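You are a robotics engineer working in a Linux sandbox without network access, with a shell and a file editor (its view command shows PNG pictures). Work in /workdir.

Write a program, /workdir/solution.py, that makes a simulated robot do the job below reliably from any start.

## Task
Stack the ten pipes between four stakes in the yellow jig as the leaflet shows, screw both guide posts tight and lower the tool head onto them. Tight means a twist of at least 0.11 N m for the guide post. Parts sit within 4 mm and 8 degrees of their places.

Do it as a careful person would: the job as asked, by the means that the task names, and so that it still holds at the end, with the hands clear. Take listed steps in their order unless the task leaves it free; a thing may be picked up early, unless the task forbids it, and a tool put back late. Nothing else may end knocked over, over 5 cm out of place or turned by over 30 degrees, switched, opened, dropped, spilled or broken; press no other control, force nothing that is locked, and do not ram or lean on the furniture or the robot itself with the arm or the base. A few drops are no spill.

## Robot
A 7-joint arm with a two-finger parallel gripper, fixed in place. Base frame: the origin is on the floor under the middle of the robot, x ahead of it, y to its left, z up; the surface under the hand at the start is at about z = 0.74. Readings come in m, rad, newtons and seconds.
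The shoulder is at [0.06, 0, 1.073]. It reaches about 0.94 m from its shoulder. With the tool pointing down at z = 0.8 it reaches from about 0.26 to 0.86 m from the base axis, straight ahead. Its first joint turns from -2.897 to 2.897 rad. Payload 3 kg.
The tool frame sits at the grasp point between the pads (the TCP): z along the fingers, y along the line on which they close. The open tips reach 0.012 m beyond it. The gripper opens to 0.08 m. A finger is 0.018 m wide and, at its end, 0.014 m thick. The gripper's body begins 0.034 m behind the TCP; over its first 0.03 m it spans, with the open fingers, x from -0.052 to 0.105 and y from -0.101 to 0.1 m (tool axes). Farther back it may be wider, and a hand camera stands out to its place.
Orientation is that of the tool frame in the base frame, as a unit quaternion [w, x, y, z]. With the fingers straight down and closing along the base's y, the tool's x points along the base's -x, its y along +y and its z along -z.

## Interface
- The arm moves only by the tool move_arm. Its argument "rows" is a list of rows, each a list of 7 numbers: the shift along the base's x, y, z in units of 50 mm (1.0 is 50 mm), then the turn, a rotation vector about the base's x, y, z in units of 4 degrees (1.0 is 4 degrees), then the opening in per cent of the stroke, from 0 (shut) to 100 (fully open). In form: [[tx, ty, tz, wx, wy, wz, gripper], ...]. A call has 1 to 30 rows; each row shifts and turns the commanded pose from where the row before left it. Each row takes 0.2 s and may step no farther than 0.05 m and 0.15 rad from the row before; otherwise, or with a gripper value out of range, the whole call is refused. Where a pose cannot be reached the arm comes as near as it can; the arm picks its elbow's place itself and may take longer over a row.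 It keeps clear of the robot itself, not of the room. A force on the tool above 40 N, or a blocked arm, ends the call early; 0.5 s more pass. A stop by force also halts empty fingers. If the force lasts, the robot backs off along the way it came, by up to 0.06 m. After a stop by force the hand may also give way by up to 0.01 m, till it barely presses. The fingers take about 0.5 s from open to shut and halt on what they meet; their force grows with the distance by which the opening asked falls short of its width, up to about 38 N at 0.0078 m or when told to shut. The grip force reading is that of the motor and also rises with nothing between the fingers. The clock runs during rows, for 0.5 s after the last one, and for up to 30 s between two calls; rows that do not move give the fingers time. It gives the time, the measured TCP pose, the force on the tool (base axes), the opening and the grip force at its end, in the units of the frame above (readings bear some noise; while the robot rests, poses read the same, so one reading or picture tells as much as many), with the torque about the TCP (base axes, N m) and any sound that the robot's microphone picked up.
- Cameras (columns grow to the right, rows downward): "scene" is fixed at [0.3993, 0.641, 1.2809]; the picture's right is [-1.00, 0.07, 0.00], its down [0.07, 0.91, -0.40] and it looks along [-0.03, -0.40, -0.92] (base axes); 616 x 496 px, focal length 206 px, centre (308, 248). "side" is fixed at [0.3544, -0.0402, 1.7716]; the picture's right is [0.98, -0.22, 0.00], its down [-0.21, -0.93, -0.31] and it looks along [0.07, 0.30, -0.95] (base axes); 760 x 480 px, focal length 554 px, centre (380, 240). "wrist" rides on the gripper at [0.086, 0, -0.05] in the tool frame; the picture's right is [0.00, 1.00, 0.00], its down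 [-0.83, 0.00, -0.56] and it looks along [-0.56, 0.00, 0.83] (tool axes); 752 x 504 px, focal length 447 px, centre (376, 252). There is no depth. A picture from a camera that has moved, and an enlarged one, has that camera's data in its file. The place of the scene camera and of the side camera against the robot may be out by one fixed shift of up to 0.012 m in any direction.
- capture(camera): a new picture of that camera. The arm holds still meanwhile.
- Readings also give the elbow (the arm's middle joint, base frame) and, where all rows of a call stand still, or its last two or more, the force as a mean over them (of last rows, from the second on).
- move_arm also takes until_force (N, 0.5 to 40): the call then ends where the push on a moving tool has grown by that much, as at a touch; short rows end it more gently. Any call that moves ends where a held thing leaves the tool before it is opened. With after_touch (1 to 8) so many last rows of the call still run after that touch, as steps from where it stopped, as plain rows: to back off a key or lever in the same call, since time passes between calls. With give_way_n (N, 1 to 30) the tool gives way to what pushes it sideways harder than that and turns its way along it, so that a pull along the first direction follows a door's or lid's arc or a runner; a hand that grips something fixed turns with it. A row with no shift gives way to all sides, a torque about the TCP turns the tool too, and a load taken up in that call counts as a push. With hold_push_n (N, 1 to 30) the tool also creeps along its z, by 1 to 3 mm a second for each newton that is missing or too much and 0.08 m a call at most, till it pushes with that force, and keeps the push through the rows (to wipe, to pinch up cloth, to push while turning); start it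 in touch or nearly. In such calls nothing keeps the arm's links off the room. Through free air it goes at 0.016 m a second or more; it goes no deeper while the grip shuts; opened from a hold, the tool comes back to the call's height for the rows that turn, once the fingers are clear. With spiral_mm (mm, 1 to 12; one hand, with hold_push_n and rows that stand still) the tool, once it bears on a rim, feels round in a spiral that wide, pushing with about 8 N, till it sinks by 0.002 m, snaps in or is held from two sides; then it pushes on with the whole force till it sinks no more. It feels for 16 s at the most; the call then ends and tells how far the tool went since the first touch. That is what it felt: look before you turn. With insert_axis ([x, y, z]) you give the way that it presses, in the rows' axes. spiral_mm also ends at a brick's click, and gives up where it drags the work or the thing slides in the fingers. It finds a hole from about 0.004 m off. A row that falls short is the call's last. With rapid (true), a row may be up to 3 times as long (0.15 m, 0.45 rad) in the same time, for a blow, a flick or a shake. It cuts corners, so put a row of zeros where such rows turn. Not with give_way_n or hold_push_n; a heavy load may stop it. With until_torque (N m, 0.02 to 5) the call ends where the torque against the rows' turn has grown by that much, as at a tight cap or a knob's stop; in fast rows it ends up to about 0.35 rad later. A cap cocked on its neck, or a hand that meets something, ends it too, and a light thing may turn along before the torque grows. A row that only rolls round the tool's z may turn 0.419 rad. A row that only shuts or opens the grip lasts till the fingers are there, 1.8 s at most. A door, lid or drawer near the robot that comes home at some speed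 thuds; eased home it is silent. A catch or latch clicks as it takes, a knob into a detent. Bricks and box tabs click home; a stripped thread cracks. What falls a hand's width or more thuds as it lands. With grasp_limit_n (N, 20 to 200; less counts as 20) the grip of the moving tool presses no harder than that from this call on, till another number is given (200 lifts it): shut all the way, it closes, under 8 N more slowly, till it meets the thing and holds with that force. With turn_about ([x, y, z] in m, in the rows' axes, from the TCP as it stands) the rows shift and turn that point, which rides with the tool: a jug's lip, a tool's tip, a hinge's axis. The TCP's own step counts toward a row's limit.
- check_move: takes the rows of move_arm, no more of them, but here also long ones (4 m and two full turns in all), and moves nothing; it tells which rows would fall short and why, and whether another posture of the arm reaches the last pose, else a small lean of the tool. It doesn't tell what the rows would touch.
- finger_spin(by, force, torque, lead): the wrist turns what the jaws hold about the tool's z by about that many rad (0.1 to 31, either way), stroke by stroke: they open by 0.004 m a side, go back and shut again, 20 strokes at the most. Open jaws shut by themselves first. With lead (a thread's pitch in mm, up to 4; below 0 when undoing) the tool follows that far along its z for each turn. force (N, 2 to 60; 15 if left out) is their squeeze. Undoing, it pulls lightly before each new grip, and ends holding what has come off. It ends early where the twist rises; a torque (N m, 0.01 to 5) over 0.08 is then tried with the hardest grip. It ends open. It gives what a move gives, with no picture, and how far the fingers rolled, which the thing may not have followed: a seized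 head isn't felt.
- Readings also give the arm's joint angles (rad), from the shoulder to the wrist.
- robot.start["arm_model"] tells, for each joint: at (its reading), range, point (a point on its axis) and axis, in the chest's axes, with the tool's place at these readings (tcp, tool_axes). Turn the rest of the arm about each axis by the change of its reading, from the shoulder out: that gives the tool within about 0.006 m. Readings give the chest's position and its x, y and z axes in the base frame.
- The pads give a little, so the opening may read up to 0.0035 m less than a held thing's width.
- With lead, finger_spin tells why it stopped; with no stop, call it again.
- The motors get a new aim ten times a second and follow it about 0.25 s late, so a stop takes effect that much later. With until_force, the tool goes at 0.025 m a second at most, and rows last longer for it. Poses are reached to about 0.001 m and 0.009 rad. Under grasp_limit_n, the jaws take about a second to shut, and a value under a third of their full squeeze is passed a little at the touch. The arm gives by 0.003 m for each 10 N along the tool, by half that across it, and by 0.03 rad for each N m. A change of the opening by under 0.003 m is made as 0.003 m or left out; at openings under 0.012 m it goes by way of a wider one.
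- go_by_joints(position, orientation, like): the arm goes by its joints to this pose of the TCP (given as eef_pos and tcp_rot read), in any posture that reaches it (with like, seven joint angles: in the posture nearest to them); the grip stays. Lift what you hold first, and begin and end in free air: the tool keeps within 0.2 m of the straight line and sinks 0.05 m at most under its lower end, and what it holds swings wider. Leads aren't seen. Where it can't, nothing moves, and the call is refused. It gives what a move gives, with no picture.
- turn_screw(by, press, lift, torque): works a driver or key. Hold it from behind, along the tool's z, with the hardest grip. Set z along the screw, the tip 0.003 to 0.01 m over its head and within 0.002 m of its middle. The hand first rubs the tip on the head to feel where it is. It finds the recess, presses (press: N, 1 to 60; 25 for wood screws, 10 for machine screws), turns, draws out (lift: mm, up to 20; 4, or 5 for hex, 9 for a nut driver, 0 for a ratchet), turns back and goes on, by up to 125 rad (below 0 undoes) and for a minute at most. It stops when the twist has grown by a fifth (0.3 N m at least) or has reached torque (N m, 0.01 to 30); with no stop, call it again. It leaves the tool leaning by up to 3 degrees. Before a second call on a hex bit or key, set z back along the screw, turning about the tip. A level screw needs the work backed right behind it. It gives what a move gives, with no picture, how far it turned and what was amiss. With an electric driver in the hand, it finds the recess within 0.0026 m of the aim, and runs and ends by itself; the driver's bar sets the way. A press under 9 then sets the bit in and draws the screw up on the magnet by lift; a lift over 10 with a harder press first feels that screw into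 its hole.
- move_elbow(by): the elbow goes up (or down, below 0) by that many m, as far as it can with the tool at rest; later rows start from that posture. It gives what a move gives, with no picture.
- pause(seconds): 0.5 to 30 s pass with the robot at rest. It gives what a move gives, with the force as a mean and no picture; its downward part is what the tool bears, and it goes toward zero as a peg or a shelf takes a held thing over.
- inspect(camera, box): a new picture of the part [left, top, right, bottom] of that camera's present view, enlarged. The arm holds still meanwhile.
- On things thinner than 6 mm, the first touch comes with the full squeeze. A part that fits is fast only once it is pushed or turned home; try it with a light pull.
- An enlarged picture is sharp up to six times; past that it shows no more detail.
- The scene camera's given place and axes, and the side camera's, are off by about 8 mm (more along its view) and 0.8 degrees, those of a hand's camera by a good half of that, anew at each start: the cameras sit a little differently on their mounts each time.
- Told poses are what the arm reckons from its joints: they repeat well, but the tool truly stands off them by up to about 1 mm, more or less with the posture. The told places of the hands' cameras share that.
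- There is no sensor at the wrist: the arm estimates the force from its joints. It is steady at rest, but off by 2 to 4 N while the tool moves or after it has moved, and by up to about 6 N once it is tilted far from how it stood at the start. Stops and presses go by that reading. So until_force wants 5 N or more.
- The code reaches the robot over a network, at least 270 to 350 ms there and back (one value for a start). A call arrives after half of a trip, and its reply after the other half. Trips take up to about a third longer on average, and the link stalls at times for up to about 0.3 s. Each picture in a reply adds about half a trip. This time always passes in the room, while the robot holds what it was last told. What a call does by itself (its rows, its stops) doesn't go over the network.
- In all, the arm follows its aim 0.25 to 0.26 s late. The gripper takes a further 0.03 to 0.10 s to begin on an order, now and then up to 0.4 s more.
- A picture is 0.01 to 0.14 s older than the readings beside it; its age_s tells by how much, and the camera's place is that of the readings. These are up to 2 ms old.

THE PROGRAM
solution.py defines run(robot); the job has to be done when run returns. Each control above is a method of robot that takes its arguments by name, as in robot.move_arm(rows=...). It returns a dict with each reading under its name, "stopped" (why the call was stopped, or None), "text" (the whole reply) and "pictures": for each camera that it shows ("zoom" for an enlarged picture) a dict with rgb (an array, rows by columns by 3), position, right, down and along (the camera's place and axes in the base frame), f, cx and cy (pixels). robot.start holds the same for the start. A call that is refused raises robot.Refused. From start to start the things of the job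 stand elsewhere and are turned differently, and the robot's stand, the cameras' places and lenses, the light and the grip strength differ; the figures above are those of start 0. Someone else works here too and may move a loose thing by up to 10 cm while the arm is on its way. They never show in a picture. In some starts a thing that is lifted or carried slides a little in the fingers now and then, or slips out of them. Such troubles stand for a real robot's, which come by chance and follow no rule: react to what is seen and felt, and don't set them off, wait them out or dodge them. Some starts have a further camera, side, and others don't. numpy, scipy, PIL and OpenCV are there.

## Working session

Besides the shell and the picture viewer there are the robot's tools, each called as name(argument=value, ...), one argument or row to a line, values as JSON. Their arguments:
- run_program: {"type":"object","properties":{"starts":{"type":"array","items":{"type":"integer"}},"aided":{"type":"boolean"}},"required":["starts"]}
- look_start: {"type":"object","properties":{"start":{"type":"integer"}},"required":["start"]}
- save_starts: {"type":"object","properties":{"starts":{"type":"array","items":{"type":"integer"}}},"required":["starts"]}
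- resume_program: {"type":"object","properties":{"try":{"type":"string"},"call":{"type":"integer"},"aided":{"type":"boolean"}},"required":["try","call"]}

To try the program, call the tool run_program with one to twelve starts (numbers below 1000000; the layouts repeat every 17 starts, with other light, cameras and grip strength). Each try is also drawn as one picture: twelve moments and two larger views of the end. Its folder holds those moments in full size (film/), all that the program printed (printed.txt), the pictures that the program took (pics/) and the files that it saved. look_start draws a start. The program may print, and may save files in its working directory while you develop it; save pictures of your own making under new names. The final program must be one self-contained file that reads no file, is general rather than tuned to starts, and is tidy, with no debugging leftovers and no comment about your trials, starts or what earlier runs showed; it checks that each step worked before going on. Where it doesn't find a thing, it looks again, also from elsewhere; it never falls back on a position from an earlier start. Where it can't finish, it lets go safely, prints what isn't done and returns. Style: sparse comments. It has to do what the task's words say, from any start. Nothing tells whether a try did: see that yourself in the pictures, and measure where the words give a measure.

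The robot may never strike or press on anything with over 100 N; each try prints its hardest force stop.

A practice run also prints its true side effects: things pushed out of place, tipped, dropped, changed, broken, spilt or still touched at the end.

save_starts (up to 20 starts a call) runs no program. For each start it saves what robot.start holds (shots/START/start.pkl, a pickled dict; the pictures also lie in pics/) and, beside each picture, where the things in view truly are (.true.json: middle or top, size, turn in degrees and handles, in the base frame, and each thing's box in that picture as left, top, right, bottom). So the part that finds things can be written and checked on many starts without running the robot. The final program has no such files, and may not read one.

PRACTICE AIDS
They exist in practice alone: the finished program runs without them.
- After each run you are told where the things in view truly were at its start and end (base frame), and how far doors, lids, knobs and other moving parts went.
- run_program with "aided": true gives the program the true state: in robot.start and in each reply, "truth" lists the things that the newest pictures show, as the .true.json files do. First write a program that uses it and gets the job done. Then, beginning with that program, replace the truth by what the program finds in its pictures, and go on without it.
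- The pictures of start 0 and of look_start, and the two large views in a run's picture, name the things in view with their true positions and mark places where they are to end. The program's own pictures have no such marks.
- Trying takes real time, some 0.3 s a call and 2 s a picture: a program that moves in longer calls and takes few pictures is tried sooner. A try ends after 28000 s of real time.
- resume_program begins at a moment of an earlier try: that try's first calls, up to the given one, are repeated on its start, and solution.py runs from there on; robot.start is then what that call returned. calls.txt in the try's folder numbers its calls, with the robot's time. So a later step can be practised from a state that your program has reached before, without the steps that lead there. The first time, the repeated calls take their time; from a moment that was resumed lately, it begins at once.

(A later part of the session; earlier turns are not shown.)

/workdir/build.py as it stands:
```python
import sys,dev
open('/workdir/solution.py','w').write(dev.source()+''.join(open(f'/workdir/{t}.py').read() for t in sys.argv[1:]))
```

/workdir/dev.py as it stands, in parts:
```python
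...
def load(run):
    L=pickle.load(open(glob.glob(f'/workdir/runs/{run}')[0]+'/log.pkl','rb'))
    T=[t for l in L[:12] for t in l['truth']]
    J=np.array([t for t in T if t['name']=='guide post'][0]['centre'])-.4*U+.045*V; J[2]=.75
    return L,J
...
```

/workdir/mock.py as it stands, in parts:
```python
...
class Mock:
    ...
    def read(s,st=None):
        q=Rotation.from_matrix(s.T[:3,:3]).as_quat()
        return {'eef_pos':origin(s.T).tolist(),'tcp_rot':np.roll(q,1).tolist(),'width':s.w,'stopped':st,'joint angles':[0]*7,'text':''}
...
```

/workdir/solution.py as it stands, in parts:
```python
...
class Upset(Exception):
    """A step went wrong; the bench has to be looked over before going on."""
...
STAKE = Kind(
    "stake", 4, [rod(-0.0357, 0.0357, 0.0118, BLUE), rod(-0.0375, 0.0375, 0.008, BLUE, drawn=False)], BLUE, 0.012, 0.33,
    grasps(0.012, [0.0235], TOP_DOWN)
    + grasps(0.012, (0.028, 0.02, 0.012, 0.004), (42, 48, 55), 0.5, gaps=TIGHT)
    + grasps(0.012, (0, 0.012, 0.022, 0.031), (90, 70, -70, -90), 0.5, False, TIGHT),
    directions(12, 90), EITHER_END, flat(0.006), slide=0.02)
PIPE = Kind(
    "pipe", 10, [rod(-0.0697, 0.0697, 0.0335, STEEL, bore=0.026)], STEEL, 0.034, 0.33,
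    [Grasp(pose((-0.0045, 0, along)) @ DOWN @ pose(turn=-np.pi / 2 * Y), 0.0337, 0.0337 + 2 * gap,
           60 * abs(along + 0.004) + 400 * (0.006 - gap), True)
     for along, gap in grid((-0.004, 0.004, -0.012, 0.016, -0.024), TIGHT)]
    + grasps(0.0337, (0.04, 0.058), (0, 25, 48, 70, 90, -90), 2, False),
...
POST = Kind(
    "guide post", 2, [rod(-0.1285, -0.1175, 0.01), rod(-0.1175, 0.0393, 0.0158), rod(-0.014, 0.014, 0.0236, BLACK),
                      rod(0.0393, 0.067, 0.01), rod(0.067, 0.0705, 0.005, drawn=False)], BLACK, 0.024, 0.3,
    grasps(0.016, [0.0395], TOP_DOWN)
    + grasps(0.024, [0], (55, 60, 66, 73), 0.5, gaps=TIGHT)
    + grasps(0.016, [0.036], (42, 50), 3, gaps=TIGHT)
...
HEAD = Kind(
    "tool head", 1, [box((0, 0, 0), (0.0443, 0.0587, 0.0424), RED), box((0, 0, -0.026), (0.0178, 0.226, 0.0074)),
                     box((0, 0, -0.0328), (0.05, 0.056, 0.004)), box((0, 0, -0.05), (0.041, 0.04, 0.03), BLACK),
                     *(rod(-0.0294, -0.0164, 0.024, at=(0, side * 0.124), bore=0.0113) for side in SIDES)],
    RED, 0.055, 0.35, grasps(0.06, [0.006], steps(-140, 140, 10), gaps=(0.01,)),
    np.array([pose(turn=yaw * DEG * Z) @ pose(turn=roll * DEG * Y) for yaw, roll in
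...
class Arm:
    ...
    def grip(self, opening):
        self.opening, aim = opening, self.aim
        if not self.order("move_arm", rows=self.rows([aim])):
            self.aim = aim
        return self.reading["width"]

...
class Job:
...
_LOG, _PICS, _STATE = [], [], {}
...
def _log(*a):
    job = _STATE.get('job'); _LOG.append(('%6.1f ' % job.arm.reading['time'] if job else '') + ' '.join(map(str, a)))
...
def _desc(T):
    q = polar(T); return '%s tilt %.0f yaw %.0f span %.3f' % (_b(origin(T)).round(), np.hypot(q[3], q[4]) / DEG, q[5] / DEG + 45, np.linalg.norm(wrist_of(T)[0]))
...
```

```bash
cd /workdir; cat src/d_arm.py src/e_plan.py
```

```text
# ---------------------------------------------------------------- the arm

UPPER_ARM, FOREARM, LONGEST_SPAN = 0.3266, 0.3928, 0.712
MIDDLE_YAW = 45 * DEG


def wrist_of(T):
    """For tool poses: the way from the shoulder to the wrist, and the level direction in which the arm reaches."""
    flange = origin(T) - 0.207 * axis(T) - SHOULDER
    out = unit(flange * (1, 1, 0))
    return flange + 0.088 * unit(np.cross(np.cross(Z, out), axis(T))), out


def polar(T):
    """Tool poses as radius, bearing, height, tilt about x and y, and yaw from the middle of the last joint's range."""
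    x, y, z = np.moveaxis(origin(T) - SHOULDER * X, -1, 0)
    bearing, tilt = np.arctan2(y, x), swing(-Z, axis(T))
    back = -axis(pose(turn=-tilt) @ T, 0)
    yaw = (np.arctan2(back[..., 1], back[..., 0]) - bearing - MIDDLE_YAW + np.pi) % (2 * np.pi) - np.pi
    return np.stack([np.hypot(x, y), bearing, z, tilt[..., 0], tilt[..., 1], yaw], -1)


def cartesian(q):
    radius, bearing, z, tilt_x, tilt_y, yaw = q.T
    point = np.c_[radius * np.cos(bearing), radius * np.sin(bearing), z] + SHOULDER * X
    return pose(point, np.c_[tilt_x, tilt_y, 0 * z]) @ pose(turn=np.outer(yaw + bearing + MIDDLE_YAW, Z)) @ DOWN


def strain(T):
    """How awkward tool poses are for the arm; infinite where they are out of its reach."""
    (wrist, out), q = wrist_of(T), polar(T)
    span, tilt, yaw = np.linalg.norm(wrist, axis=-1), np.hypot(q[..., 3], q[..., 4]), abs(q[..., 5])
    dip = np.arccos(np.clip((FOREARM ** 2 + span ** 2 - UPPER_ARM ** 2) / (2 * FOREARM * span), -1, 1))
    bend = np.arcsin(wrist[..., 2] / span) - dip + 78 * DEG - np.arctan2(dot(axis(T), out), -T[..., 2, 2])
    cost = 1.5 * tilt ** 2 + 0.05 * yaw ** 2 + 0.6 * ramp(span, 0.68, LONGEST_SPAN) ** 2 + 5 * ramp(-bend, 0.15, 0.9)
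    return np.where((span > LONGEST_SPAN) | (span < 0.27) | (yaw > 150 * DEG) | (tilt > 95 * DEG), np.inf, cost)


def eased(count):
    return (1 - np.cos(np.linspace(0, np.pi, int(np.ceil(count * np.pi / 2)) + 1)[1:, None])) / 2


def way(start, goal, height):
    """Three runs of poses: up to a height, across, and down to the goal; drawn in where the arm is too short."""
    corners, legs = polar(np.array([start, start, goal, goal])), []
    corners[1:3, 2] = height
    for a, b in zip(corners, corners[1:]):
        d = b - a
        length, turn = np.linalg.norm(d[:3] * (1, max(a[0], b[0]), 1)), np.linalg.norm([d[3], d[4], d[1] + d[5]])
        poses = cartesian(a + d * eased(max(length / 0.04, turn / 0.12, 0.1)))
        wrist, out = wrist_of(poses)
        excess = np.maximum(np.linalg.norm(wrist, axis=1, keepdims=True) - LONGEST_SPAN, 0)
        legs.append(shifted(poses, -1.1 * excess * out))
    return legs


class Arm:
    def __init__(self, robot):
        self.robot, self.reading, self.opening = robot, robot.start, 0.08
        self.aim, self.camera = self.pose, Camera()

    @property
    def pose(self):
        return pose(self.reading["eef_pos"], Rotation.from_quat(np.roll(self.reading["tcp_rot"], -1)).as_rotvec())

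    def look(self):
        return View(self.robot.capture(camera="wrist")["pictures"]["wrist"], self.camera, rows=380)

    def rows(self, poses):
        return [[*np.r_[(origin(b) - origin(a)) / 0.05, turn_between(a, b) / (4 * DEG)].tolist(),
                 min(self.opening / 0.0008, 100)] for a, b in zip([self.aim, *poses], poses)]

    def reaches(self, poses):
        """Whether the robot says that it can pass through these poses."""
        try:
            return "fall short" not in self.robot.check_move(rows=self.rows(poses))["text"]
        except self.robot.Refused:
            return False

    def order(self, control, **arguments):
        """Runs a control after which the arm stays wherever it ends; returns why it was stopped."""
        self.reading = getattr(self.robot, control)(**arguments)
        self.aim = self.pose
        return self.reading["stopped"]

    def run(self, poses, **guard):
        """One call through a few poses; returns whether it came to the last."""
        stopped = self.order("move_arm", rows=self.rows(poses), **guard)
        if stopped and (not guard or "left the tool" in stopped):
            raise Upset(stopped)
        shift, turn = origin(poses[-1]) - origin(self.aim), turn_between(self.aim, poses[-1])
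        if stopped or np.linalg.norm(shift) > 0.004 or np.linalg.norm(turn) > 0.025:
            return False
        self.aim = shifted(turned(self.aim, 0.8 * turn), 0.8 * shift)
        return True

    def line(self, goal, step):
        shift, turn = origin(goal) - origin(self.aim), turn_between(self.aim, goal)
        parts = eased(max(np.linalg.norm(shift) / step, np.linalg.norm(turn) / 0.12, 0.1))
        return [shifted(turned(self.aim, part * turn), part * shift) for part in parts]

    def follow(self, poses):
        for some in np.array_split(poses, 1 + len(poses) // 30):
            if not self.run(some):
                near = np.linalg.norm(origin(some[-1]) - origin(self.aim)) < 0.1
                if not (near and self.run(self.line(some[-1], 0.03)[:30])):
                    raise Upset("the arm fell short")

    def move(self, goal, step=0.03):
        self.follow(self.line(goal, step))

    def feel(self, goal):
        """Goes straight and slowly till the goal or a touch; returns how far short it ended."""
        self.run(self.line(goal, 0.03), until_force=7.5)
        return np.linalg.norm(origin(goal) - origin(self.pose))

    def grip(self, opening):
        self.opening, aim = opening, self.aim
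        if not self.order("move_arm", rows=self.rows([aim])):
            self.aim = aim
        return self.reading["width"]

    def wiggle_down(self, radius):
        self.order("move_arm", rows=self.rows([self.aim] * 5), hold_push_n=9, spiral_mm=radius, insert_axis=[0, 0, -1])

    def twist(self, by, torque):
        """Screws in what is between the fingers; returns whether the torque was reached, and the angle rolled."""
        stopped = self.order("finger_spin", by=by, force=30, torque=torque, lead=1.5)
        rolled = re.search(r"fingers rolled: (\S+)", self.reading["text"])
        return "rose to the torque" in (stopped or ""), float(rolled[1]) if rolled else 0.0

    def unwind(self):
        """Takes the arm, in free air, back to its plain posture if it has left that."""
        joints = self.reading["joint angles"]
        if abs(joints[2]) > 0.7 or abs(joints[4]) > 1.3:
            _, bearing, _, _, _, yaw = polar(self.pose)
            plain = [bearing, 0, 0, 2.1, 0, 1.1, -yaw - MIDDLE_YAW]
            try:
                self.order("go_by_joints", position=list(self.reading["eef_pos"]),
                           orientation=list(self.reading["tcp_rot"]), like=[float(a) for a in plain])
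            except self.robot.Refused:
                self.order("move_elbow", by=0.3)
# ---------------------------------------------------------------- planning

HOVER = 0.08
Hold = namedtuple("Hold", "grasp source start spot goal")


def squared(T):
    """The pose turned about its z so that its x points down, or ahead if it stands."""
    x, y, _ = rotated(T[:3, :3].T, X if abs(T[2, 2]) > 0.9 else -Z)
    return T @ pose(turn=np.arctan2(y, x) * Z)


class Spot:
    """A pose in which a part is taken or let go, depth deep in a socket or on a pin, and the pose it then rests in.

    At a snug spot there is just room for the hand, in the poses given by twins, among the parts already seated."""

    def __init__(self, kind, T, depth=0.0, rest=None, snug=False, touch=True):
        if kind.round and not snug:
            T = squared(T)
        self.kind, self.pose, self.depth, self.snug, self.touch = kind, T, depth, snug, touch
        self.rest = T if rest is None else rest
        self.twins = pose(turn=[0 * X, np.pi * X]) if snug else kind.twins
        self.body = Thing(kind.shape, self.rest, kind)
        self.part = None

    def holds(self, part):
        off, k = origin(part.pose) - origin(self.rest), self.kind.long_axis
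        if self.snug:
            off = off - axis(self.rest) * np.clip(off @ axis(self.rest), -0.02, 0.02)
        return (part.kind is self.kind and np.linalg.norm(off[:2]) < 0.006 and abs(off[2]) < 0.009
                and abs(axis(part.pose, k) @ axis(self.rest, k)) > 0.99
                and (part.kind is not HEAD or part.pose[2, 2] > 0.99))

    def error(self):
        return abs((origin(self.part.pose) - origin(self.rest)) @ axis(self.rest))

    def hand_above(self, offset):
        """The easier of the two upright tool poses along a lying pipe, moved from its middle in the tool's axes."""
        tools = self.rest @ self.twins @ DOWN @ pose(turn=-np.pi / 2 * Y) @ pose(offset)
        return tools[strain(tools).argmin()]


def gaps(points, things, room=0.0, cap=0.03):
    """The least distance from the points to the table, and to each thing near them."""
    low, high = points.reshape(-1, 3).min(0) - cap, points.reshape(-1, 3).max(0) + cap
    near = [thing for thing in things if thing.reaches_into(low, high)]
    return np.array([(d - room).min() for d in (points[..., 2] - TABLE, *(t.distance(points, cap) for t in near))])


class Stop:
    """All ways for the hand to be at a spot, by grasp and twin, with costs that are worked out when needed."""

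    def __init__(self, spot, things, arriving=True):
        self.spot, self.things, self.grasps = spot, things, spot.kind.grasps
        self.tools = (spot.pose @ spot.twins)[None] @ np.array([grasp.pose for grasp in self.grasps])[:, None]
        self.costs = strain(self.tools)
        palm = placed(self.tools, grid((0.021, -0.021), (0.101, -0.101), [-0.034]))
        self.costs[palm[..., 2].min(-1) < TABLE] = np.inf
        if arriving and (spot.depth or spot.snug):
            self.costs[[not grasp.exact for grasp in self.grasps]] = np.inf
        self.checked = ~np.isfinite(self.costs)

    def crowding(self, grasp, tool):
        points, room = hand_points(grasp.opening)
        raised = shifted(tool, np.outer((0.5, 1), (self.spot.depth + 0.02) * Z))
        around = np.r_[[tool], backed(tool, steps(0.015, HOVER, 0.02)), raised]
        if gaps(placed(tool, points), self.things, room, 0.005).min() < 0.0005 or np.isinf(strain(around)).any():
            return np.inf
        table, *others = near = gaps(placed(around, points), self.things, room, 0.012)
        return np.inf if near.min() < 0.0005 else ramp(table, 0.003, 0) + 3 * np.sum(ramp(np.array(others), 0.008, 0) ** 2)

    def settle(self, g):
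        """Finds the best twin for a grasp; returns whether that was known already."""
        known = True
        while not self.checked[g, t := self.costs[g].argmin()]:
            self.costs[g, t] += self.crowding(self.grasps[g], self.tools[g, t])
            self.checked[g, t], known = True, False
        return known

    def best(self, g):
        t = self.costs[g].argmin()
        return self.spot.pose @ self.spot.twins[t], self.tools[g, t]

    def rule_out(self, tool):
        alike = (angle(axis(self.tools), axis(tool)) < 5 * DEG) & (angle(axis(self.tools, 0), axis(tool, 0)) < 20 * DEG)
        self.costs[alike], self.checked[alike] = np.inf, True


def cheapest(stops, goals):
    """The first hop, as stop and grasp, on the cheapest way from stop 0 to one of the last so many stops."""
    grasp_costs = np.array([grasp.cost for grasp in stops[0].grasps]) + 4
    places = np.array([origin(stop.spot.pose) for stop in stops])
    distances = np.linalg.norm(places[:, None] - places, axis=-1)
    ends = np.array([stop.costs.min(1) for stop in stops])
    for _ in range(1500):
        hops = ends[:, None] + (ends + grasp_costs)
        totals, before = dijkstra(hops.min(2) + distances, indices=0, return_predecessors=True)
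        last = len(stops) - goals + totals[-goals:].argmin()
        if totals[last] > 45:
            break
        known = True
        while last:
            pair = before[last], last
            g, last = hops[pair].argmin(), pair[0]
            for k in pair:
                known &= stops[k].settle(g)
                ends[k, g] = stops[k].costs[g].min()
        if known:
            return stops[pair[1]], g
    return None


class Bench:
    """What is known to be on the bench. Its frame is the jig's, on the table."""

    def __init__(self, jig):
        self.jig, self.frame = jig, jig.pose @ pose(-PLATE * Z)
        leaflet = pose((0, 0.163, 0), -30 * DEG * X) @ pose((0, 0.05, 0.16))
        self.fixtures = [jig, Thing(Shape([box(0 * Z, (0.8, 0.1, 0.32))], 1), self.frame @ leaflet),
                         Thing(Shape([box((0, 0.44, 0.1), (1.6, 0.4, 0.2)), box((-0.8, 0, 0.1), (0.38, 0.8, 0.2))], 1),
                               self.frame)]
        self.parts, self.homes, self.seats = [], [], list(self.plan())

    def plan(self):
        """The seats in the leaflet's order."""
        on_jig = self.jig.pose
        for y, x in grid((0.045, -0.045), (0.083, -0.083)):
            yield Spot(STAKE, on_jig @ pose((x, y, 0.039)), depth=0.0205)
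        lying = pose(turn=-np.pi / 2 * X) @ pose(turn=np.pi / 2 * Z)
        for row, count in enumerate((4, 3, 2, 1)):
            for k in range(count):
                rest = np.array([((count - 1) / 2 - k) * 0.0387, 0, 0.04 + 0.0276 * row])
                # The fingers don't fit between two pipes: one is set down a little aside and rolls home,
                # and the last of a row is let go just over its place from a hand that leans outward.
                last = k > 0 and k == count - 1 and row == 0
                aside = (0, 0, 0.0085) if last else (-0.012, 0, 0.0053 if row else 0.0073) if k else (0, 0, 0)
                yield Spot(PIPE, on_jig @ pose(rest + aside, -27 * DEG * Y * last) @ lying,
                           rest=on_jig @ pose(rest) @ lying, snug=True, touch=not last)
        for x in (-0.124, 0.124):
            yield Spot(POST, on_jig @ pose((x, 0, 0.145)), depth=0.0055, rest=on_jig @ pose((x, 0, 0.1425)))
        yield Spot(HEAD, on_jig @ pose((0, 0, 0.2115), np.pi / 2 * Z), depth=0.029)

    def point(self, x, y, height=0.0):
        return placed(self.frame, np.array([x, y, height]))

    def things(self, *but):
        return [thing for thing in self.fixtures + self.parts if thing not in but]

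    def seated(self):
        return [seat.part for seat in self.seats if seat.part]

    def loose(self):
        return [part for part in self.parts if part not in self.seated()]

    def missing(self, kind):
        return kind.count - sum(part.kind is kind for part in self.parts)

    def on_table(self, part):
        T = self.frame.copy()
        T[:2, 3] = placed(part.pose, part.shape.low * Z * (part.kind is not PIPE))[:2]
        return T

    def note_holders(self):
        """Adds the racks and sockets under the parts as they were laid out."""
        for part in self.parts:
            if part.kind is PIPE and part.pose[2, 3] > TABLE + 0.025:
                self.fixtures.append(Thing(CRADLE, self.on_table(part)))
            elif part.kind in (STAKE, POST) and abs(part.pose[2, 2]) > 0.98:
                self.fixtures.append(Thing(SOCKET, self.on_table(part)))
                self.homes.append(Spot(part.kind, part.pose, depth=0.018 if part.kind is STAKE else 0.0105))

    def match(self):
        """Settles which parts are in their seats."""
        for seat in self.seats:
            seat.part = next((part for part in self.parts if seat.holds(part)), None)

    def in_the_way(self, part):
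        return gaps(placed(part.pose, part.kind.skin), [seat.body for seat in self.seats])[1:].min(initial=1) < 0.008

    def covered(self, part):
        above = placed(shifted(part.pose, np.outer((0.01, 0.02, 0.035), Z)), part.kind.skin)
        return gaps(above, [other for other in self.parts if other is not part]).min() < -0.002

    def rests(self, part, poses):
        """Free spots for the part: its kind's empty sockets, and the table between the fixtures."""
        kind, others = part.kind, [other for other in self.parts if other is not part]
        spots = [home for home in self.homes if home.kind is kind and not home.holds(part)
                 and gaps(placed(home.pose, kind.skin), others).min() > 0.004]
        keep_off, free = self.things(part) + [seat.body for seat in self.seats], []
        for x, y, yaw in grid(steps(-0.5, 0.48, 0.035), steps(-0.155, 0.125, 0.04), steps(0, 270, 90) * DEG):
            for lying in poses:
                T = self.frame @ pose((x, y, 0), yaw * Z) @ lying
                skin = placed(T, kind.skin[::2])
                if (abs(placed(np.linalg.inv(self.frame), skin)[:, :2]) < (0.52, 0.19)).all():
                    free.append((gaps(skin, keep_off, cap=0.06)[1:].min(initial=0.06), T))
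        for room, T in sorted(free, key=lambda f: -f[0]):
            if room > 0.015 and not any(np.linalg.norm(origin(T) - origin(spot.pose)) < 0.08 and
                                        np.linalg.norm(turn_between(T, spot.pose)) < 0.1 for spot in spots):
                spots.append(Spot(kind, T))
        return spots

    def stop(self, part, spot, arriving=True):
        beside = [self.jig, *self.seated()] if spot.snug else []
        return Stop(spot, self.things(part, *beside), arriving)
```

```bash
cd /workdir; cat src/f_job.py
```

```text
# ---------------------------------------------------------------- the job

TALLEST = TABLE + 0.235
TIGHT_ENOUGH, TIGHTER = 0.135, (0.17, 0.21)
THREAD = 18


class Job:
    def __init__(self, robot):
        self.arm, self.bench = Arm(robot), None
        self.tight, self.sighted, self.pushes = set(), set(), Counter()
        self.load = self.hold = self.in_hand = self.focus = None

    # ------------------------------------------------------------ getting about

    def travel(self, goal, floor=TABLE + 0.09):
        """Goes up, across at the lowest clear height, and down to the goal."""
        start, things = self.arm.aim, self.bench.things(self.load) if self.bench else []
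        points = hand_points(round(max(self.arm.opening, self.arm.reading["width"]), 3))[0]
        if self.load:
            points = np.r_[points, placed(self.in_hand, self.load.kind.skin)]
        lowest = max(start[2, 3], goal[2, 3])
        for height in steps(lowest, max(lowest, 1.25), 0.015):
            legs = way(start, goal, height)
            swept = placed(np.r_[legs[0][-1:], legs[1]], points)
            if swept[..., 2].min() > floor and gaps(swept, things, cap=0.02).min() > 0.013:
                break
        self.arm.follow(np.concatenate(legs))

    def view_of(self, target, yaw, slant, distance):
        """Looks at a point from about that side and slant, with the hand above all that can stand on the bench."""
        turn, lean, far = grid(yaw * np.array([1, 0.75, 0.5]), slant + steps(-8, 32, 8), (0, 0.04, 0.08)).T
        bearing = np.arctan2(target[1], target[0] - SHOULDER[0])
        tools = pose(target, np.outer(bearing + turn * DEG, Z)) @ DOWN @ pose(turn=np.outer(26 - lean, DEG * Y))
        tools = tools @ pose(np.outer(distance + far, (np.sin(26 * DEG), 0, -np.cos(26 * DEG))) - (0.086, 0, -0.05))
        costs = strain(tools) + abs(turn - yaw) / 30 + abs(lean - slant) / 12 + 15 * far
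        points, things = hand_points(0.08)[0], self.bench.things() if self.bench else []
        for k in np.argsort(costs)[:np.isfinite(costs).sum()]:
            hand = placed(tools[k], points)
            if hand[:, 2].min() > TALLEST and gaps(hand, things).min() > 0.02:
                self.travel(tools[k], TALLEST)
                self.arm.unwind()
                return [self.arm.look()]
        return []

    def views_around(self, target, distance):
        yaws = (-75, 0, 75) if polar(self.arm.aim)[5] + MIDDLE_YAW < 0 else (75, 0, -75)
        return [view for yaw in yaws for view in self.view_of(target, yaw, 24, distance)]

    # ------------------------------------------------------------ finding things

    def set_up(self):
        """Finds the jig, learns the hand camera's errors from it, and finds the parts."""
        guess = find_jig([View(picture, Camera()) for picture in self.arm.robot.start["pictures"].values()])
        sweep = [SHOULDER * X + (0.55 * np.cos(a), 0.55 * np.sin(a), TABLE) for a in np.array([45, 20, 70, -10, -45]) * DEG]
        for target in ([] if guess is None else [origin(guess)]) + sweep:
            if self.calibrate(target):
                break
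        else:
            raise Trouble("the yellow jig wasn't found")
        self.survey([self.bench.point(x, 0) for x in (0.31, -0.31)], self.jig_views)
        self.bench.note_holders()

    def calibrate(self, target):
        camera = self.arm.camera = Camera()
        views = self.view_of(target, 0, 16, 0.46)
        guess = find_jig(views)
        if guess is None:
            return False
        paint = views[0].rgb[views[0].tints[..., YELLOW] > 128]
        camera.light = (np.median(paint, 0) / PAINT).astype(np.float32)
        views = self.views_around(origin(guess), 0.35) + self.view_of(origin(guess), -30, 42, 0.4)
        jig = Thing(JIG, guess)
        for reaches in ((24, 16, 10, 6), (4, 3, 2, 2, 2)):
            score = align(views, jig, np.array([0.02, 0.02, 0.0003, 0, 0, 0.1]), jig.pose, (), reaches, calibrate=True)
        if score > 0.4:
            self.bench, self.jig_views = Bench(jig), views
        return score > 0.4

    def survey(self, targets, views=()):
        """Looks from all sides at these points, and then elsewhere until every part is accounted for."""
        bench, views = self.bench, list(views)
        elsewhere = [bench.point(x, y) for y in (-0.05, 0.1, -0.2) for x in (0, 0.3, -0.3, 0.5, -0.5)]
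        for k, target in enumerate([*targets, *sorted(elsewhere[:5], key=lambda p: np.linalg.norm(p - targets[0])),
                                    *elsewhere[5:]]):
            views += self.views_around(np.r_[target[:2], TABLE + 0.06], 0.44)
            if k + 1 >= len(targets):
                self.take_stock(views)
                views = views[-3:]
                if not any(bench.missing(kind) for kind in KINDS):
                    return
        if not bench.parts:
            raise Trouble("no parts were found")

    def take_stock(self, views):
        """Forgets the parts that aren't where they were, and searches the pictures for all that are missing."""
        bench = self.bench
        for part in list(bench.parts):
            seeing = [view for view in views if view.shows(view.pixels(origin(part.pose)), 30)]
            if len(seeing) > 1 and not (part in bench.seated() and bench.covered(part)):
                seen = Thing(part.shape, part.pose, part.kind)
                score = align(seeing, seen, spread(0.002, 1), seen.pose, bench.things(part))
                if score < part.kind.sure * (0.4 if part in bench.seated() else 0.85):
                    bench.parts.remove(part)
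                elif part not in bench.seated():
                    part.pose = seen.pose
        for kind in KINDS:
            if bench.missing(kind):
                bench.parts += search(views, kind, bench.missing(kind), bench.frame, (0.62, 0.26), bench.things())
        bench.match()

    def confirm(self, part, sigma):
        """Refines a part's pose by one picture from where the hand is; it has to be there."""
        score = align([self.arm.look()], part, sigma, pose(origin(part.pose)), self.bench.things(part))
        if score < 0.65 * part.kind.sure:
            self.bench.parts.remove(part)
            raise Upset(f"a {part.kind.name} isn't where it should be")

    # ------------------------------------------------------------ handling

    def plan(self, part, goals, by_way_of=()):
        """The first hop that takes the part toward one of the goals, or None."""
        bench, arm = self.bench, self.arm
        depth = max([spot.depth for spot in bench.homes + bench.seats if spot.holds(part)], default=0.0)
        stops = [bench.stop(part, Spot(part.kind, part.pose, depth), arriving=False),
                 *(bench.stop(part, spot) for spot in (*by_way_of, *goals))]
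        for _ in range(40):
            hop = cheapest(stops, len(goals))
            if hop is None:
                break
            stop, g = hop
            (start, take), (goal, leave) = stops[0].best(g), stop.best(g)
            there = [*self.waypoints(arm.aim, backed(take, HOVER)), take]
            if not arm.reaches(there):
                stops[0].rule_out(take)
            elif not arm.reaches([*there, *self.waypoints(take, leave), backed(leave, HOVER)]):
                stop.rule_out(leave)
            else:
                return Hold(part.kind.grasps[g], stops[0].spot, start, stop.spot, goal)
        return None

    @staticmethod
    def waypoints(start, goal):
        up, across, down = way(start, goal, max(start[2, 3], goal[2, 3], TABLE + 0.16) + 0.03)
        return [up[-1], *(some[-1] for some in np.array_split(across, min(4, len(across)))), down[-1]]

    def approach(self, part, grasp):
        """Brings the open fingers round the part."""
        arm = self.arm
        arm.opening, self.focus = grasp.opening, origin(part.pose)
        self.travel(backed(part.pose @ grasp.pose, HOVER))
        self.confirm(part, spread(np.array([0.002, 0.002, 0.0005]), np.array([0.2, 0.2, 1])))
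        tool = part.pose @ grasp.pose
        arm.move(backed(tool, HOVER - 0.015))
        if arm.feel(tool) > 0.003:
            raise Upset("something is in the hand's way")
        if arm.reading["stopped"]:
            arm.move(backed(arm.pose, 0.0012))

    def pick(self, part, hold):
        arm, grasp = self.arm, hold.grasp
        part.pose = hold.start
        self.approach(part, grasp)
        width = arm.grip(0)
        if not -0.005 < width - grasp.width < 0.003:
            arm.grip(grasp.opening)
            raise Upset(f"the {part.kind.name} isn't between the fingers")
        # The pads centre and square the part; it can only be off along them.
        off = np.linalg.inv(arm.pose) @ part.pose @ grasp.pose
        self.in_hand = pose(origin(off) * (1, 0, 1), turn_between(np.eye(4), off) * Y) @ np.linalg.inv(grasp.pose)
        self.load, self.hold = part, hold
        taken = arm.aim
        arm.move(shifted(taken, (hold.source.depth + 0.015) * Z), 0.015)
        if abs(arm.reading["width"] - width) > 0.002:
            arm.feel(taken)
            self.load = None
            raise Upset(f"the {part.kind.name} slid in the fingers")

    def aim_at(self, spot, goal):
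        """The tool pose that puts the held part at the goal, from a picture of the part and of the jig."""
        arm, part, jig = self.arm, self.load, Thing(JIG, self.bench.jig.pose)
        view, part.pose = arm.look(), arm.pose @ self.in_hand
        find_in_hand(view, part, arm.pose, arm.reading["width"])
        self.in_hand = np.linalg.inv(arm.pose) @ part.pose
        if spot in self.bench.seats and part.kind in (STAKE, POST):
            align([view], jig, np.array([0.001, 0.001, 0.0002, 0, 0, 0.001]), jig.pose, self.bench.parts)
        return jig.pose @ np.linalg.inv(self.bench.jig.pose) @ goal @ np.linalg.inv(self.in_hand)

    def lower(self, spot, goal):
        """Brings the held part down to the goal; returns whether it got there."""
        arm = self.arm
        self.focus = origin(goal)
        self.travel(shifted(goal @ np.linalg.inv(self.in_hand), (spot.depth + 0.018) * Z))
        for radius in (4, 8) if spot.depth else (0,):
            tool = self.aim_at(spot, goal)
            arm.move(shifted(tool, (spot.depth + 0.012) * Z))
            arm.feel(shifted(tool, -0.005 * Z * spot.touch))
            if spot.depth and arm.pose[2, 3] - tool[2, 3] > 0.0022:
                arm.wiggle_down(radius)
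            if arm.pose[2, 3] - tool[2, 3] < (spot.depth / 2 or 0.006):
                return True
            arm.move(shifted(arm.pose, (tool[2, 3] + spot.depth + 0.018 - arm.pose[2, 3]) * Z))
        return False

    def let_go(self, opening):
        self.load = None
        self.arm.grip(opening)
        self.arm.move(backed(self.arm.aim, 0.03), 0.008)
        self.arm.move(backed(self.arm.aim, HOVER - 0.03))

    def carry(self, part, hold):
        spot = hold.spot
        self.pick(part, hold)
        if not self.lower(spot, hold.goal):
            raise Upset(f"the {part.kind.name} doesn't go into its place")
        self.let_go(hold.grasp.width + 0.0047 if spot.snug else hold.grasp.opening)
        part.pose = spot.rest
        if spot.depth:
            self.confirm(part, spread(np.array([0.001, 0.001, 0.004]), 0.3))
        elif spot.snug:
            self.sight_along(spot, part)
        else:
            self.survey([origin(spot.pose)])
        self.bench.match()

    def bring(self, part, goals, detours=True):
        """Moves the part one hop toward one of the goals; returns whether there is a way."""
        if self.bench.covered(part):
            return False
        hold = self.plan(part, goals)
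        if not hold and detours:
            hold = self.plan(part, goals, self.bench.rests(part, part.kind.lying))
        if hold:
            self.carry(part, hold)
        return bool(hold)

    def set_aside(self, part):
        goals = [spot for spot in self.bench.rests(part, part.kind.lying[:1])
                 if np.linalg.norm(turn_between(spot.pose, part.pose)) > 0.2
                 or np.linalg.norm(origin(spot.pose) - origin(part.pose)) > 0.03]
        return bool(goals) and self.bring(part, goals, detours=False)

    def fill(self, seat):
        """Takes one step toward filling the seat; returns whether any was possible."""
        bench = self.bench
        strays = [part for part in bench.loose() if bench.in_the_way(part)]
        if any(part.kind is not seat.kind and self.set_aside(part) for part in strays):
            return True
        parts = [part for part in bench.loose() if part.kind is seat.kind]
        parts.sort(key=lambda part: (part not in strays, origin(part.pose) @ axis(bench.frame, 1)))
        if any(self.bring(part, [seat], detours) for detours in (False, True) for part in parts[:3]):
            return True
        for near in (*parts[:1], seat.body)[:2 * len(parts)]:
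            skin = placed(near.pose, near.kind.skin)
            others = [(other.distance(skin, 0.04).min(), other) for other in bench.loose() if other is not near]
            if any(gap < 0.04 and self.set_aside(other) for gap, other in sorted(others, key=lambda o: o[0])[:2]):
                return True
        return False

    def sight_along(self, seat, pipe):
        """Checks from above its end that a pipe lies in its seat, and measures how far along."""
        self.travel(seat.hand_above(-0.1 * Z + 0.03 * X))
        view, pipe.pose = self.arm.look(), seat.rest
        clear = find_mouth(view, pipe, 0.003, 0) > 0.5
        score = align([view], pipe, spread(np.array([0.001, 0.002, 0.0002]), 0.5), pipe.pose, self.bench.things(pipe))
        if not clear or score < 0.3 * PIPE.sure:
            self.bench.parts.remove(pipe)
            raise Upset("a pipe isn't in its seat")
        self.sighted.add(pipe)

    def square_up(self, seat):
        """Pushes a pipe that sticks out of the stack home with the shut fingertips; returns whether it could."""
        arm, bench, pipe = self.arm, self.bench, seat.part
        home = seat.hand_above(-0.011 * Z)
        out = (origin(pipe.pose) - origin(seat.rest)) @ axis(home, 0)
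        home, start = (home @ pose(np.sign(out) * beyond * X) for beyond in (0.0785, 0.085 + abs(out)))
        hand = placed(np.array([start, home]), hand_points(0)[0])
        if gaps(hand, bench.things(pipe)).min() < 0.001:
            return any(gaps(hand, [part]).min() < 0.001 and self.set_aside(part) for part in bench.loose())
        arm.opening, self.focus = 0, origin(pipe.pose)
        self.travel(backed(start, 0.06))
        if arm.feel(start) > 0.003:
            raise Upset("something is in the hand's way")
        arm.run(arm.line(home, 0.004), until_force=20)
        arm.move(start)
        arm.move(backed(start, 0.06))
        self.sight_along(seat, pipe)
        return True

    def tighten(self, seat):
        arm, post = self.arm, seat.part
        stop = self.bench.stop(post, Spot(POST, pose(origin(post.pose))), arriving=False)
        stop.settle(0)
        post.pose = stop.best(0)[0]
        self.approach(post, POST.grasps[0])
        rolled = 0.0
        for _ in range(4):
            tight, turn = arm.twist(30, TIGHT_ENOUGH)
            rolled += turn
            if tight:
                break
        # A weak grip slips before the higher twists, and then has given all it can.
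        for torque in TIGHTER:
            if not arm.twist(1, torque)[0]:
                break
        self.let_go(POST.grasps[0].opening)
        post.pose = seat.rest
        self.confirm(post, spread(np.array([0.001, 0.001, 0.004]), 0.3))
        if not tight or (rolled < 0.8 * THREAD and post.pose[2, 3] > seat.rest[2, 3]):
            raise Upset("a guide post isn't screwed home")
        self.tight.add(seat)

    def free_hand(self):
        """Puts back what the hand still holds, and draws it away."""
        arm = self.arm
        if self.load and arm.reading["width"] > self.hold.grasp.width / 2:
            try:
                arm.move(shifted(arm.aim, 0.02 * Z))
                if not self.lower(self.hold.source, self.hold.start):
                    arm.feel(shifted(arm.aim, -0.08 * Z))
            except Upset:
                pass
        if self.load:
            self.bench.parts.remove(self.load)
        self.load = None
        arm.grip(max(arm.opening, arm.reading["width"] + 0.008))
        arm.run(arm.line(backed(arm.aim, 0.05), 0.015), until_force=15)

    def step(self):
        """Does the next thing that is left to do; returns whether there was any."""
        bench = self.bench
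        bench.match()
        self.tight = {seat for seat in self.tight if seat.part}
        for seat in bench.seats:
            if seat.kind is PIPE and seat.part and not bench.covered(seat.part):
                if seat.part not in self.sighted:
                    self.sight_along(seat, seat.part)
                    return True
                if seat.error() > 0.0022 and self.pushes[seat] < 4:
                    self.pushes[seat] += 1
                    if self.square_up(seat):
                        return True
            if seat.part and (seat.kind is not POST or seat in self.tight):
                continue
            if seat.part:
                self.tighten(seat)
            elif not self.fill(seat):
                # A stake that can't be had yet may come free as the pipes go; it still fits in afterwards.
                if seat.kind is STAKE and not all(s.part for s in bench.seats if s.kind is PIPE):
                    continue
                raise Trouble(f"no {seat.kind.name} can be brought to its place")
            return True
        return False

    def work(self):
        """Takes step after step, looking the bench over after each upset and once more at the end."""
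        upsets, pending, inspected = 0, False, False
        for _ in range(70):
            try:
                if pending:
                    pending = False
                    self.free_hand()
                    self.survey([self.focus])
                if self.step():
                    inspected = False
                elif inspected:
                    return
                else:
                    self.survey([self.bench.point(0, 0)])
                    inspected = True
            except Upset as error:
                print(f"Looking again: {error}.")
                upsets, pending = upsets + 1, True
                if upsets > 15:
                    break
        raise Trouble("too many steps went wrong")

    def withdraw(self):
        try:
            if self.load or self.arm.pose[2, 3] < TALLEST:
                self.free_hand()
            self.travel(cartesian(np.array([[0.4, polar(self.arm.aim)[1], TALLEST + 0.17, 0, 0, 0]]))[0])
        except Upset as error:
            print(f"The hand may not be clear: {error}.")

    def left_to_do(self):
        seats = self.bench.seats if self.bench else []
        left = [f"place {count} x {kind.name}" for kind in KINDS
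                if (count := kind.count - sum(seat.kind is kind and bool(seat.part) for seat in seats))]
        return left + [f"tighten {count} x guide post" for count in [POST.count - len(self.tight)] if count]


def run(robot):
    job = Job(robot)
    try:
        job.set_up()
        job.work()
    except (Trouble, Upset, robot.Refused) as error:
        print(f"Stopping: {error}.")
    job.withdraw()
    left = job.left_to_do()
    print("Not done: " + ", ".join(left) if left else "Done: the stack is built, the posts are tight, the head is on.")
```

```bash
cd /workdir; for s in 316 317 318; do echo == $s; grep -E "CAL|FRAME|END|PRINT" runs/013_start$s/log.txt; done; ls runs/013_start317; cat runs/013_start317/printed.txt
```

```text
== 316
  29.2 CAL True [ 1.4  0.6 -6.7  3.2  3.7 -2.3] [177.  172.8 152.2] [0.4067, 0.4618, 0.74]
 659.4 PRINT Looking again: the guide post slid in the fingers.
1021.3 PRINT Done: the stack is built, the posts are tight, the head is on.
1021.3 FRAME [0.4067, 0.4618, 0.74]
1021.3 END short pipe [-0.3 -1.2  0. ] -45.0 3
1021.3 END short pipe [-0.5 -0.5  0. ] -45.0 76
1021.3 END short pipe [-0.7  0.3  0. ] -45.0 73
1021.3 END short pipe [-0.9 -0.5  0. ] -45.0 2
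1021.3 END short pipe [-0.  -0.5  0.4] -45.0 2
1021.3 END short pipe [-0.2  0.3  0.4] -45.0 74
1021.3 END short pipe [-1.1 -1.2  0.4] -45.0 61
1021.3 END short pipe [-0.5 -0.5 -0.2] -45.0 7
1021.3 END short pipe [-0.7 -1.2 -0.2] -45.0 75
1021.3 END short pipe [-0.9 -0.5 -0.8] 135.0 24
1021.3 END blue stake [-0.5 -0.2  0. ] -90.0 0
1021.3 END blue stake [-0.7  0.5  0. ] -75.0 0
1021.3 END blue stake [-0.5  0.7  0. ] -89.0 0
1021.3 END blue stake [-0.7 -0.   0. ] -30.0 0
1021.3 END red tool head [-0.2  0.3  0. ] -45.0 0
1021.3 END guide post [-0.7  0.3  0. ] 3.0 0
== 317
  25.9 CAL True [ 0.5  0.6 -2.4  2.8 -8.1  4.7] [210.  196.3 195.7] [0.477, 0.4637, 0.7401]
1037.3 PRINT Done: the stack is built, the posts are tight, the head is on.
1037.3 FRAME [0.477, 0.4637, 0.7401]
1037.3 END short pipe [0.2 0.3 0. ] -45.0 17
1037.3 END short pipe [-0.3  0.3  0. ] -45.0 3
1037.3 END short pipe [0.  2.4 1. ] -45.0 67
1037.3 END short pipe [-0.2  0.3  1. ] -45.0 23
1037.3 END short pipe [-0.   1.   0.4] -45.0 3
1037.3 END short pipe [ 0.5 -0.5  0.4] -45.0 62
1037.3 END short pipe [0.3 0.3 0.4] -45.0 61
1037.3 END short pipe [ 0.2  0.3 -0.2] -45.0 6
1037.3 END short pipe [ 0.   1.  -0.2] -45.0 62
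1037.3 END short pipe [0.5 1.  0.2] 135.0 22
1037.3 END blue stake [-0.5  1.2  0. ] -90.0 0
1037.3 END blue stake [0.  1.2 0. ] -61.0 0
1037.3 END blue stake [-0.5  0.7  0. ] -77.0 0
1037.3 END blue stake [0.  0.7 0. ] -15.0 0
1037.3 END red tool head [-0.2  1.7 -1. ] -45.0 2
1037.3 END guide post [0. 1. 0.] 0.0 0
== 318
  27.1 CAL True [-2.2  3.3 10.   3.8 -3.5  6.9] [160.  160.5 156.5] [0.5837, 0.4268, 0.7401]
 939.4 PRINT Done: the stack is built, the posts are tight, the head is on.
 939.4 FRAME [0.5837, 0.4268, 0.7401]
 939.4 END short pipe [0.2 0.3 0. ] -45.0 62
 939.4 END short pipe [ 0.4 -0.5  0. ] -45.0 2
 939.4 END short pipe [ 0.  -0.5  0. ] -45.0 17
 939.4 END short pipe [ 0.6 -0.5  0. ] -45.0 17
 939.4 END short pipe [-0.  -0.5  0.4] -45.0 2
 939.4 END short pipe [0.5 1.  0.4] -45.0 77
 939.4 END short pipe [-0.4 -0.5  0.4] -45.0 58
 939.4 END short pipe [ 0.2 -1.2 -0.2] -45.0 17
 939.4 END short pipe [ 0.7  0.3 -0.2] -45.0 62
 939.4 END short pipe [ 0.5 -0.5 -0.8] 135.0 28
 939.4 END blue stake [0.2 0.5 0. ] -91.0 0
 939.4 END blue stake [ 0.  -0.2  0. ] -76.0 0
 939.4 END blue stake [0.9 0.7 0. ] -91.0 0
 939.4 END blue stake [0.8 0.  0. ] 0.0 0
 939.4 END red tool head [1.2 0.3 0. ] 135.0 0
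 939.4 END guide post [0.7 0.3 0. ] 4.0 0
calls.txt
film
film.png
log.txt
pics
pics.pkl
printed.txt
solution.py
/workdir/runs/013_start317
['push True 0.2', 'push True 0.2', 'push True 0.6', 'push True 0.2', 'push True 0.1', 'push True 0.5', 'push True 0.6', 'Done: the stack is built, the posts are tight, the head is on.', '10 pipe 2.6 4 stake 1.3 1 head 2.0 1 post 1.0']
```

```bash
cd /workdir; cat > drops.py <<'EOF'
# forced drops: the thousands digit of the start picks what is dropped
import os
_S = int(os.getcwd().split('start')[-1]); _rng = np.random.default_rng(_S)
_PLAN = {1: [(STAKE, int(_rng.integers(4))), (PIPE, int(_rng.integers(10)))],
         2: [(POST, int(_rng.integers(2))), (HEAD, 0)],
         3: [(PIPE, int(k)) for k in _rng.choice(10, 2, replace=False)],
         4: [(STAKE, int(_rng.integers(4))), (POST, int(_rng.integers(2)))],
         5: [(HEAD, 0)], 6: [(POST, int(_rng.integers(2)))], 7: [(PIPE, int(_rng.integers(10)))], 8: [(STAKE, int(_rng.integers(4)))]}[_S // 1000 % 10]
_follow, _lower = Arm.follow, Job.lower
def _lower2(self, spot, goal):
    seats = [s for s in self.bench.seats if s.kind is spot.kind]
    if spot in seats and (spot.kind, seats.index(spot)) in _PLAN:
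        _PLAN.remove((spot.kind, seats.index(spot))); _STATE['drop'] = _rng.uniform() ** 1.5
    return _lower(self, spot, goal)
def _follow2(self, poses):
    f = _STATE.pop('drop', None)
    if f is None: return _follow(self, poses)
    n = max(1, int(f * len(poses))); _follow(self, poses[:n]); job = _STATE['job']
    _log('DROP', job.load.kind.name, '%.2f' % f, _desc(self.aim)); _STATE.setdefault('said', []).append('DROP %s %.2f' % (job.load.kind.name, f))
    self.grip(min(self.reading['width'] + 0.006, 0.08)); self.robot.pause(seconds=1); self.grip(0)
    raise Upset('forced')
Arm.follow, Job.lower = _follow2, _lower2
EOF
python build.py tail drops; python -c "import ast;ast.parse(open('solution.py').read())"; grep -n -B8 -A6 PRINT runs/010_start303/log.txt | cut -c1-230 | head -90
```

```text
26- 139.9    feel short 3.8
27- 144.8    align stake 1 pic 16 0.44 moved [-0.6 -0.5  0.4] turn 0.0 err [ 0.7 -0.6  0.5]
28- 144.8 PLAN stake 1 0 t 0.0 [-400.   26.   66.] tilt 0 yaw 48 span 0.645 -> [ 83. -45.  72.] tilt 0 yaw 45 span 0.511 g [ 0.   0.  23.5]
29- 150.4    align stake 1 pic 17 0.50 moved [-1.1 -0.6  0.1] turn 0.0 err [-0.2 -0.9 -0.8]
30- 155.7    move_arm {'until_force': 7.5} z 0.8050 F [0.0, 0.5, 0.2] w 0.0235  ["joints allow a turn about the tool's z of: [3.142, -3.316]"]
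31- 155.7    feel short 0.9
32- 157.0    grip 0.0115 21.9 [0.88, 0.99, 0.51, 1.36, -0.54, 0.93, -0.56]
33- 158.8    move_arm {} z 0.8380 F [-0.2, 0.5, -1.5] w 0.0 stopped in row 4: the held thing left the tool; the commanded pose is now the measured one ["joints allow a turn about the tool's z of: [3.142, -3.316]", 'stopped in row 
34: 158.8 PRINT Looking again: stopped in row 4: the held thing left the tool; the commanded pose is now the measured one.
35- 163.2    move_arm {'until_force': 15} z 0.8880 F [0.3, 1.9, -0.2] w 0.008  ["joints allow a turn about the tool's z of: [2.967, -3.316]"]
36- 178.9    align pipe 2 pic 20 0.57 moved [-0.1 -0.6 -0.4] turn 0.1 err [ 1.4 -1.2 -0.5]
37- 178.9    align pipe 2 pic 20 0.55 moved [-0.9 -0.6 -0.5] turn 0.5 err [ 1.  -1.6  0.4]
38- 178.9    align pipe 3 pic 20 0.51 moved [-0.1 -0.7 -1.5] turn 1.2 err [ 0.7 -1.5  0.4]
39- 178.9    align pipe 2 pic 20 0.48 moved [ 0.1 -1.6  0.5] turn 1.0 err [-0.  -1.5  0.9]
40- 178.9    align pipe 2 pic 20 0.45 moved [-0.5 -0.7 -1. ] turn 0.4 err [-0.2 -1.  -1.4]
--
157- 560.6    grip 0.0158 21.7 [0.06, 0.77, 0.07, 1.31, -0.06, 1.06, -0.65]
158- 572.4    align guide post 1 pic 58 0.14 moved [ 0.2 -0.2 -0.2] turn 0.3 err [-7.1  8.1 26.8]
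159- 572.4    align jig/other 1 pic 58 0.40 moved [-0.6 -0.9  0. ] turn 0.0 
160- 575.6    move_arm {'until_force': 7.5} z 0.9460 F [0.2, 1.5, -3.3] w 0.0098 stopped in row 1: the force on the tool changed by as much as was asked; the commanded pose now lies on the ro ["joints allow a turn about the tool's
161- 575.6    feel short 16.6
162- 593.2    move_arm {'hold_push_n': 9, 'spiral_mm': 4, 'insert_axis': [0, 0, -1]} z 0.9447 F [-2.3, 3.0, 5.2] w 0.0098  ['mean force: [-0.13, 2.39, 4.79]', "joints allow a turn about the tool's z of: [2.793, -3.491]", 'the tool
163- 595.5    align guide post 1 pic 59 0.14 moved [ 1.3 -0.5 -0.4] turn 1.5 err [-6.3  7.4 25.6]
164- 595.5    align jig/other 1 pic 59 0.37 moved [-0.4 -0.6 -0. ] turn 0.0 
165: 598.4 PRINT Looking again: the arm fell short.
166- 615.3    move_arm {'until_force': 15} z 0.9899 F [-0.6, 0.6, -0.8] w 0.0178  ["joints allow a turn about the tool's z of: [2.967, -3.142]"]
167- 630.8    align guide post 3 pic 62 0.49 moved [ 0.3  0.5 -0.5] turn 0.2 err [ 20.2 178.   92.1]
168- 630.8 search guide post 1 of 1 views 3 pic 62 t 0.7 [0.35] [ 375. -161.   15.] [-0.19, -0.97, -0.18]
169- 630.8 PLAN guide post 1 0 t 0.0 none
170- 630.8 PLAN guide post 1 0 t 0.0 [400.  47. 181.] tilt 12 yaw 12 span 0.687 -> [-124.    0.  194.] tilt 12 yaw 40 span 0.508 g [ 0.   0.  39.5]
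171- 639.6    align guide post 1 pic 63 0.48 moved [-0.8  1.2  0.1] turn 0.1 err [ 19.3 179.2  92.3]
--
182- 673.0    move_arm {'until_force': 7.5} z 0.9345 F [-0.4, 1.3, 2.2] w 0.0278  ["joints allow a turn about the tool's z of: [2.793, -3.491]"]
183- 673.0    feel short 0.8
184- 733.3    finger_spin {'by': 30, 'force': 30, 'torque': 0.16, 'lead': 1.5} z 0.9298 F [-0.2, 2.1, 0.1] w 0.0258  ['mean force: [-0.27, 2.22, 0.02]', 'fingers rolled: 18.151', 'strokes: 7']
185- 754.5    finger_spin {'by': 30, 'force': 30, 'torque': 0.16, 'lead': 1.5} z 0.9296 F [-0.1, 1.1, -1.3] w 0.0256 the twist at the wrist rose to the torque asked for ['mean force: [-0.22, 1.12, -1.24]', 'fingers rolled: 0.803',
186- 823.7    finger_spin {'by': 30, 'force': 30, 'torque': 0.22399999999999998, 'lead': 1.5} z 0.9293 F [0.3, 1.1, -0.6] w 0.0258  ['mean force: [0.29, 1.15, -0.58]', 'fingers rolled: 18.85', 'strokes: 8']
187- 883.4    finger_spin {'by': 30, 'force': 30, 'torque': 0.22399999999999998, 'lead': 1.5} z 0.9290 F [-0.3, 0.6, 1.4] w 0.0256  ['mean force: [-0.24, 0.71, 1.29]', 'fingers rolled: 10.908', 'strokes: 6']
188- 942.8    finger_spin {'by': 30, 'force': 30, 'torque': 0.22399999999999998, 'lead': 1.5} z 0.9295 F [-0.5, 0.9, 1.2] w 0.0258  ['mean force: [-0.36, 1.08, 1.07]', 'fingers rolled: 14.835', 'strokes: 7']
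189-1006.1    finger_spin {'by': 30, 'force': 30, 'torque': 0.22399999999999998, 'lead': 1.5} z 0.9294 F [0.4, 1.5, 0.5] w 0.0258  ['mean force: [0.48, 1.41, 0.55]', 'fingers rolled: 12.025', 'strokes: 7']
190:1006.1 PRINT Looking again: a guide post doesn't come tight.
191-1010.4    move_arm {'until_force': 15} z 0.9801 F [-1.8, 1.6, -0.1] w 0.0338  ["joints allow a turn about the tool's z of: [0.873, -5.411]"]
192-1024.6    align pipe 3 pic 69 0.45 moved [ 0.9 -0.9 -2.5] turn 0.2 err [ 1.2 -1.6 -1.6]
193-1024.6    align stake 3 pic 69 0.44 moved [ 0.8 -0.6 -0.3] turn 0.3 err [ 1.  -0.8 -0.9]
194-1024.6    align stake 3 pic 69 0.46 moved [ 0.6 -0.1 -1.4] turn 0.4 err [ 1.3 -0.7 -0.9]
195-1024.6    align stake 2 pic 69 0.29 moved [ 0.  -0.7 -1. ] turn 0.2 err [ 1.3 -2.1  0.1]
196-1024.6    align guide post 3 pic 69 0.40 moved [ 0.7 -0.3 -3.9] turn 0.1 err [-504.6  133.5  101.4]
--
236-1388.1    align tool head 1 pic 82 0.50 moved [ 0.3  0.2 -0. ] turn 0.2 err [ 0.4  0.2 -1.3]
237-1393.3    move_arm {'until_force': 7.5} z 0.8095 F [-0.7, 0.4, 0.5] w 0.08  ["joints allow a turn about the tool's z of: [2.967, -4.363]"]
238-1393.3    feel short 0.5
239-1395.1    grip 0.06 22.1 [0.47, 0.33, 0.12, 2.44, -0.09, 0.37, -0.02]
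240-1400.3    align tool head 1 pic 83 0.44 moved [ 0.  -0.1 -0.5] turn 0.2 err [ 0.1  0.3 -2.4]
241-1404.8    move_arm {'until_force': 7.5} z 0.9661 F [-0.8, 1.4, -3.8] w 0.06 stopped in row 3: the force on the tool changed by as much as was asked; the commanded pose now lies on the ro ["joints allow a turn about the tool's 
242-1404.8    feel short 3.0
243-1409.7    align tool head 1 pic 84 0.49 moved [-0.4  0.4 -1.7] turn 0.1 err [ 0.2  0.1 -2. ]
244:1409.7 PRINT Done: stakes and pipes are stacked, both guide posts are tight and the tool head is on them.
245-1409.7 FRAME [0.5481, 0.3913, 0.7401]
```

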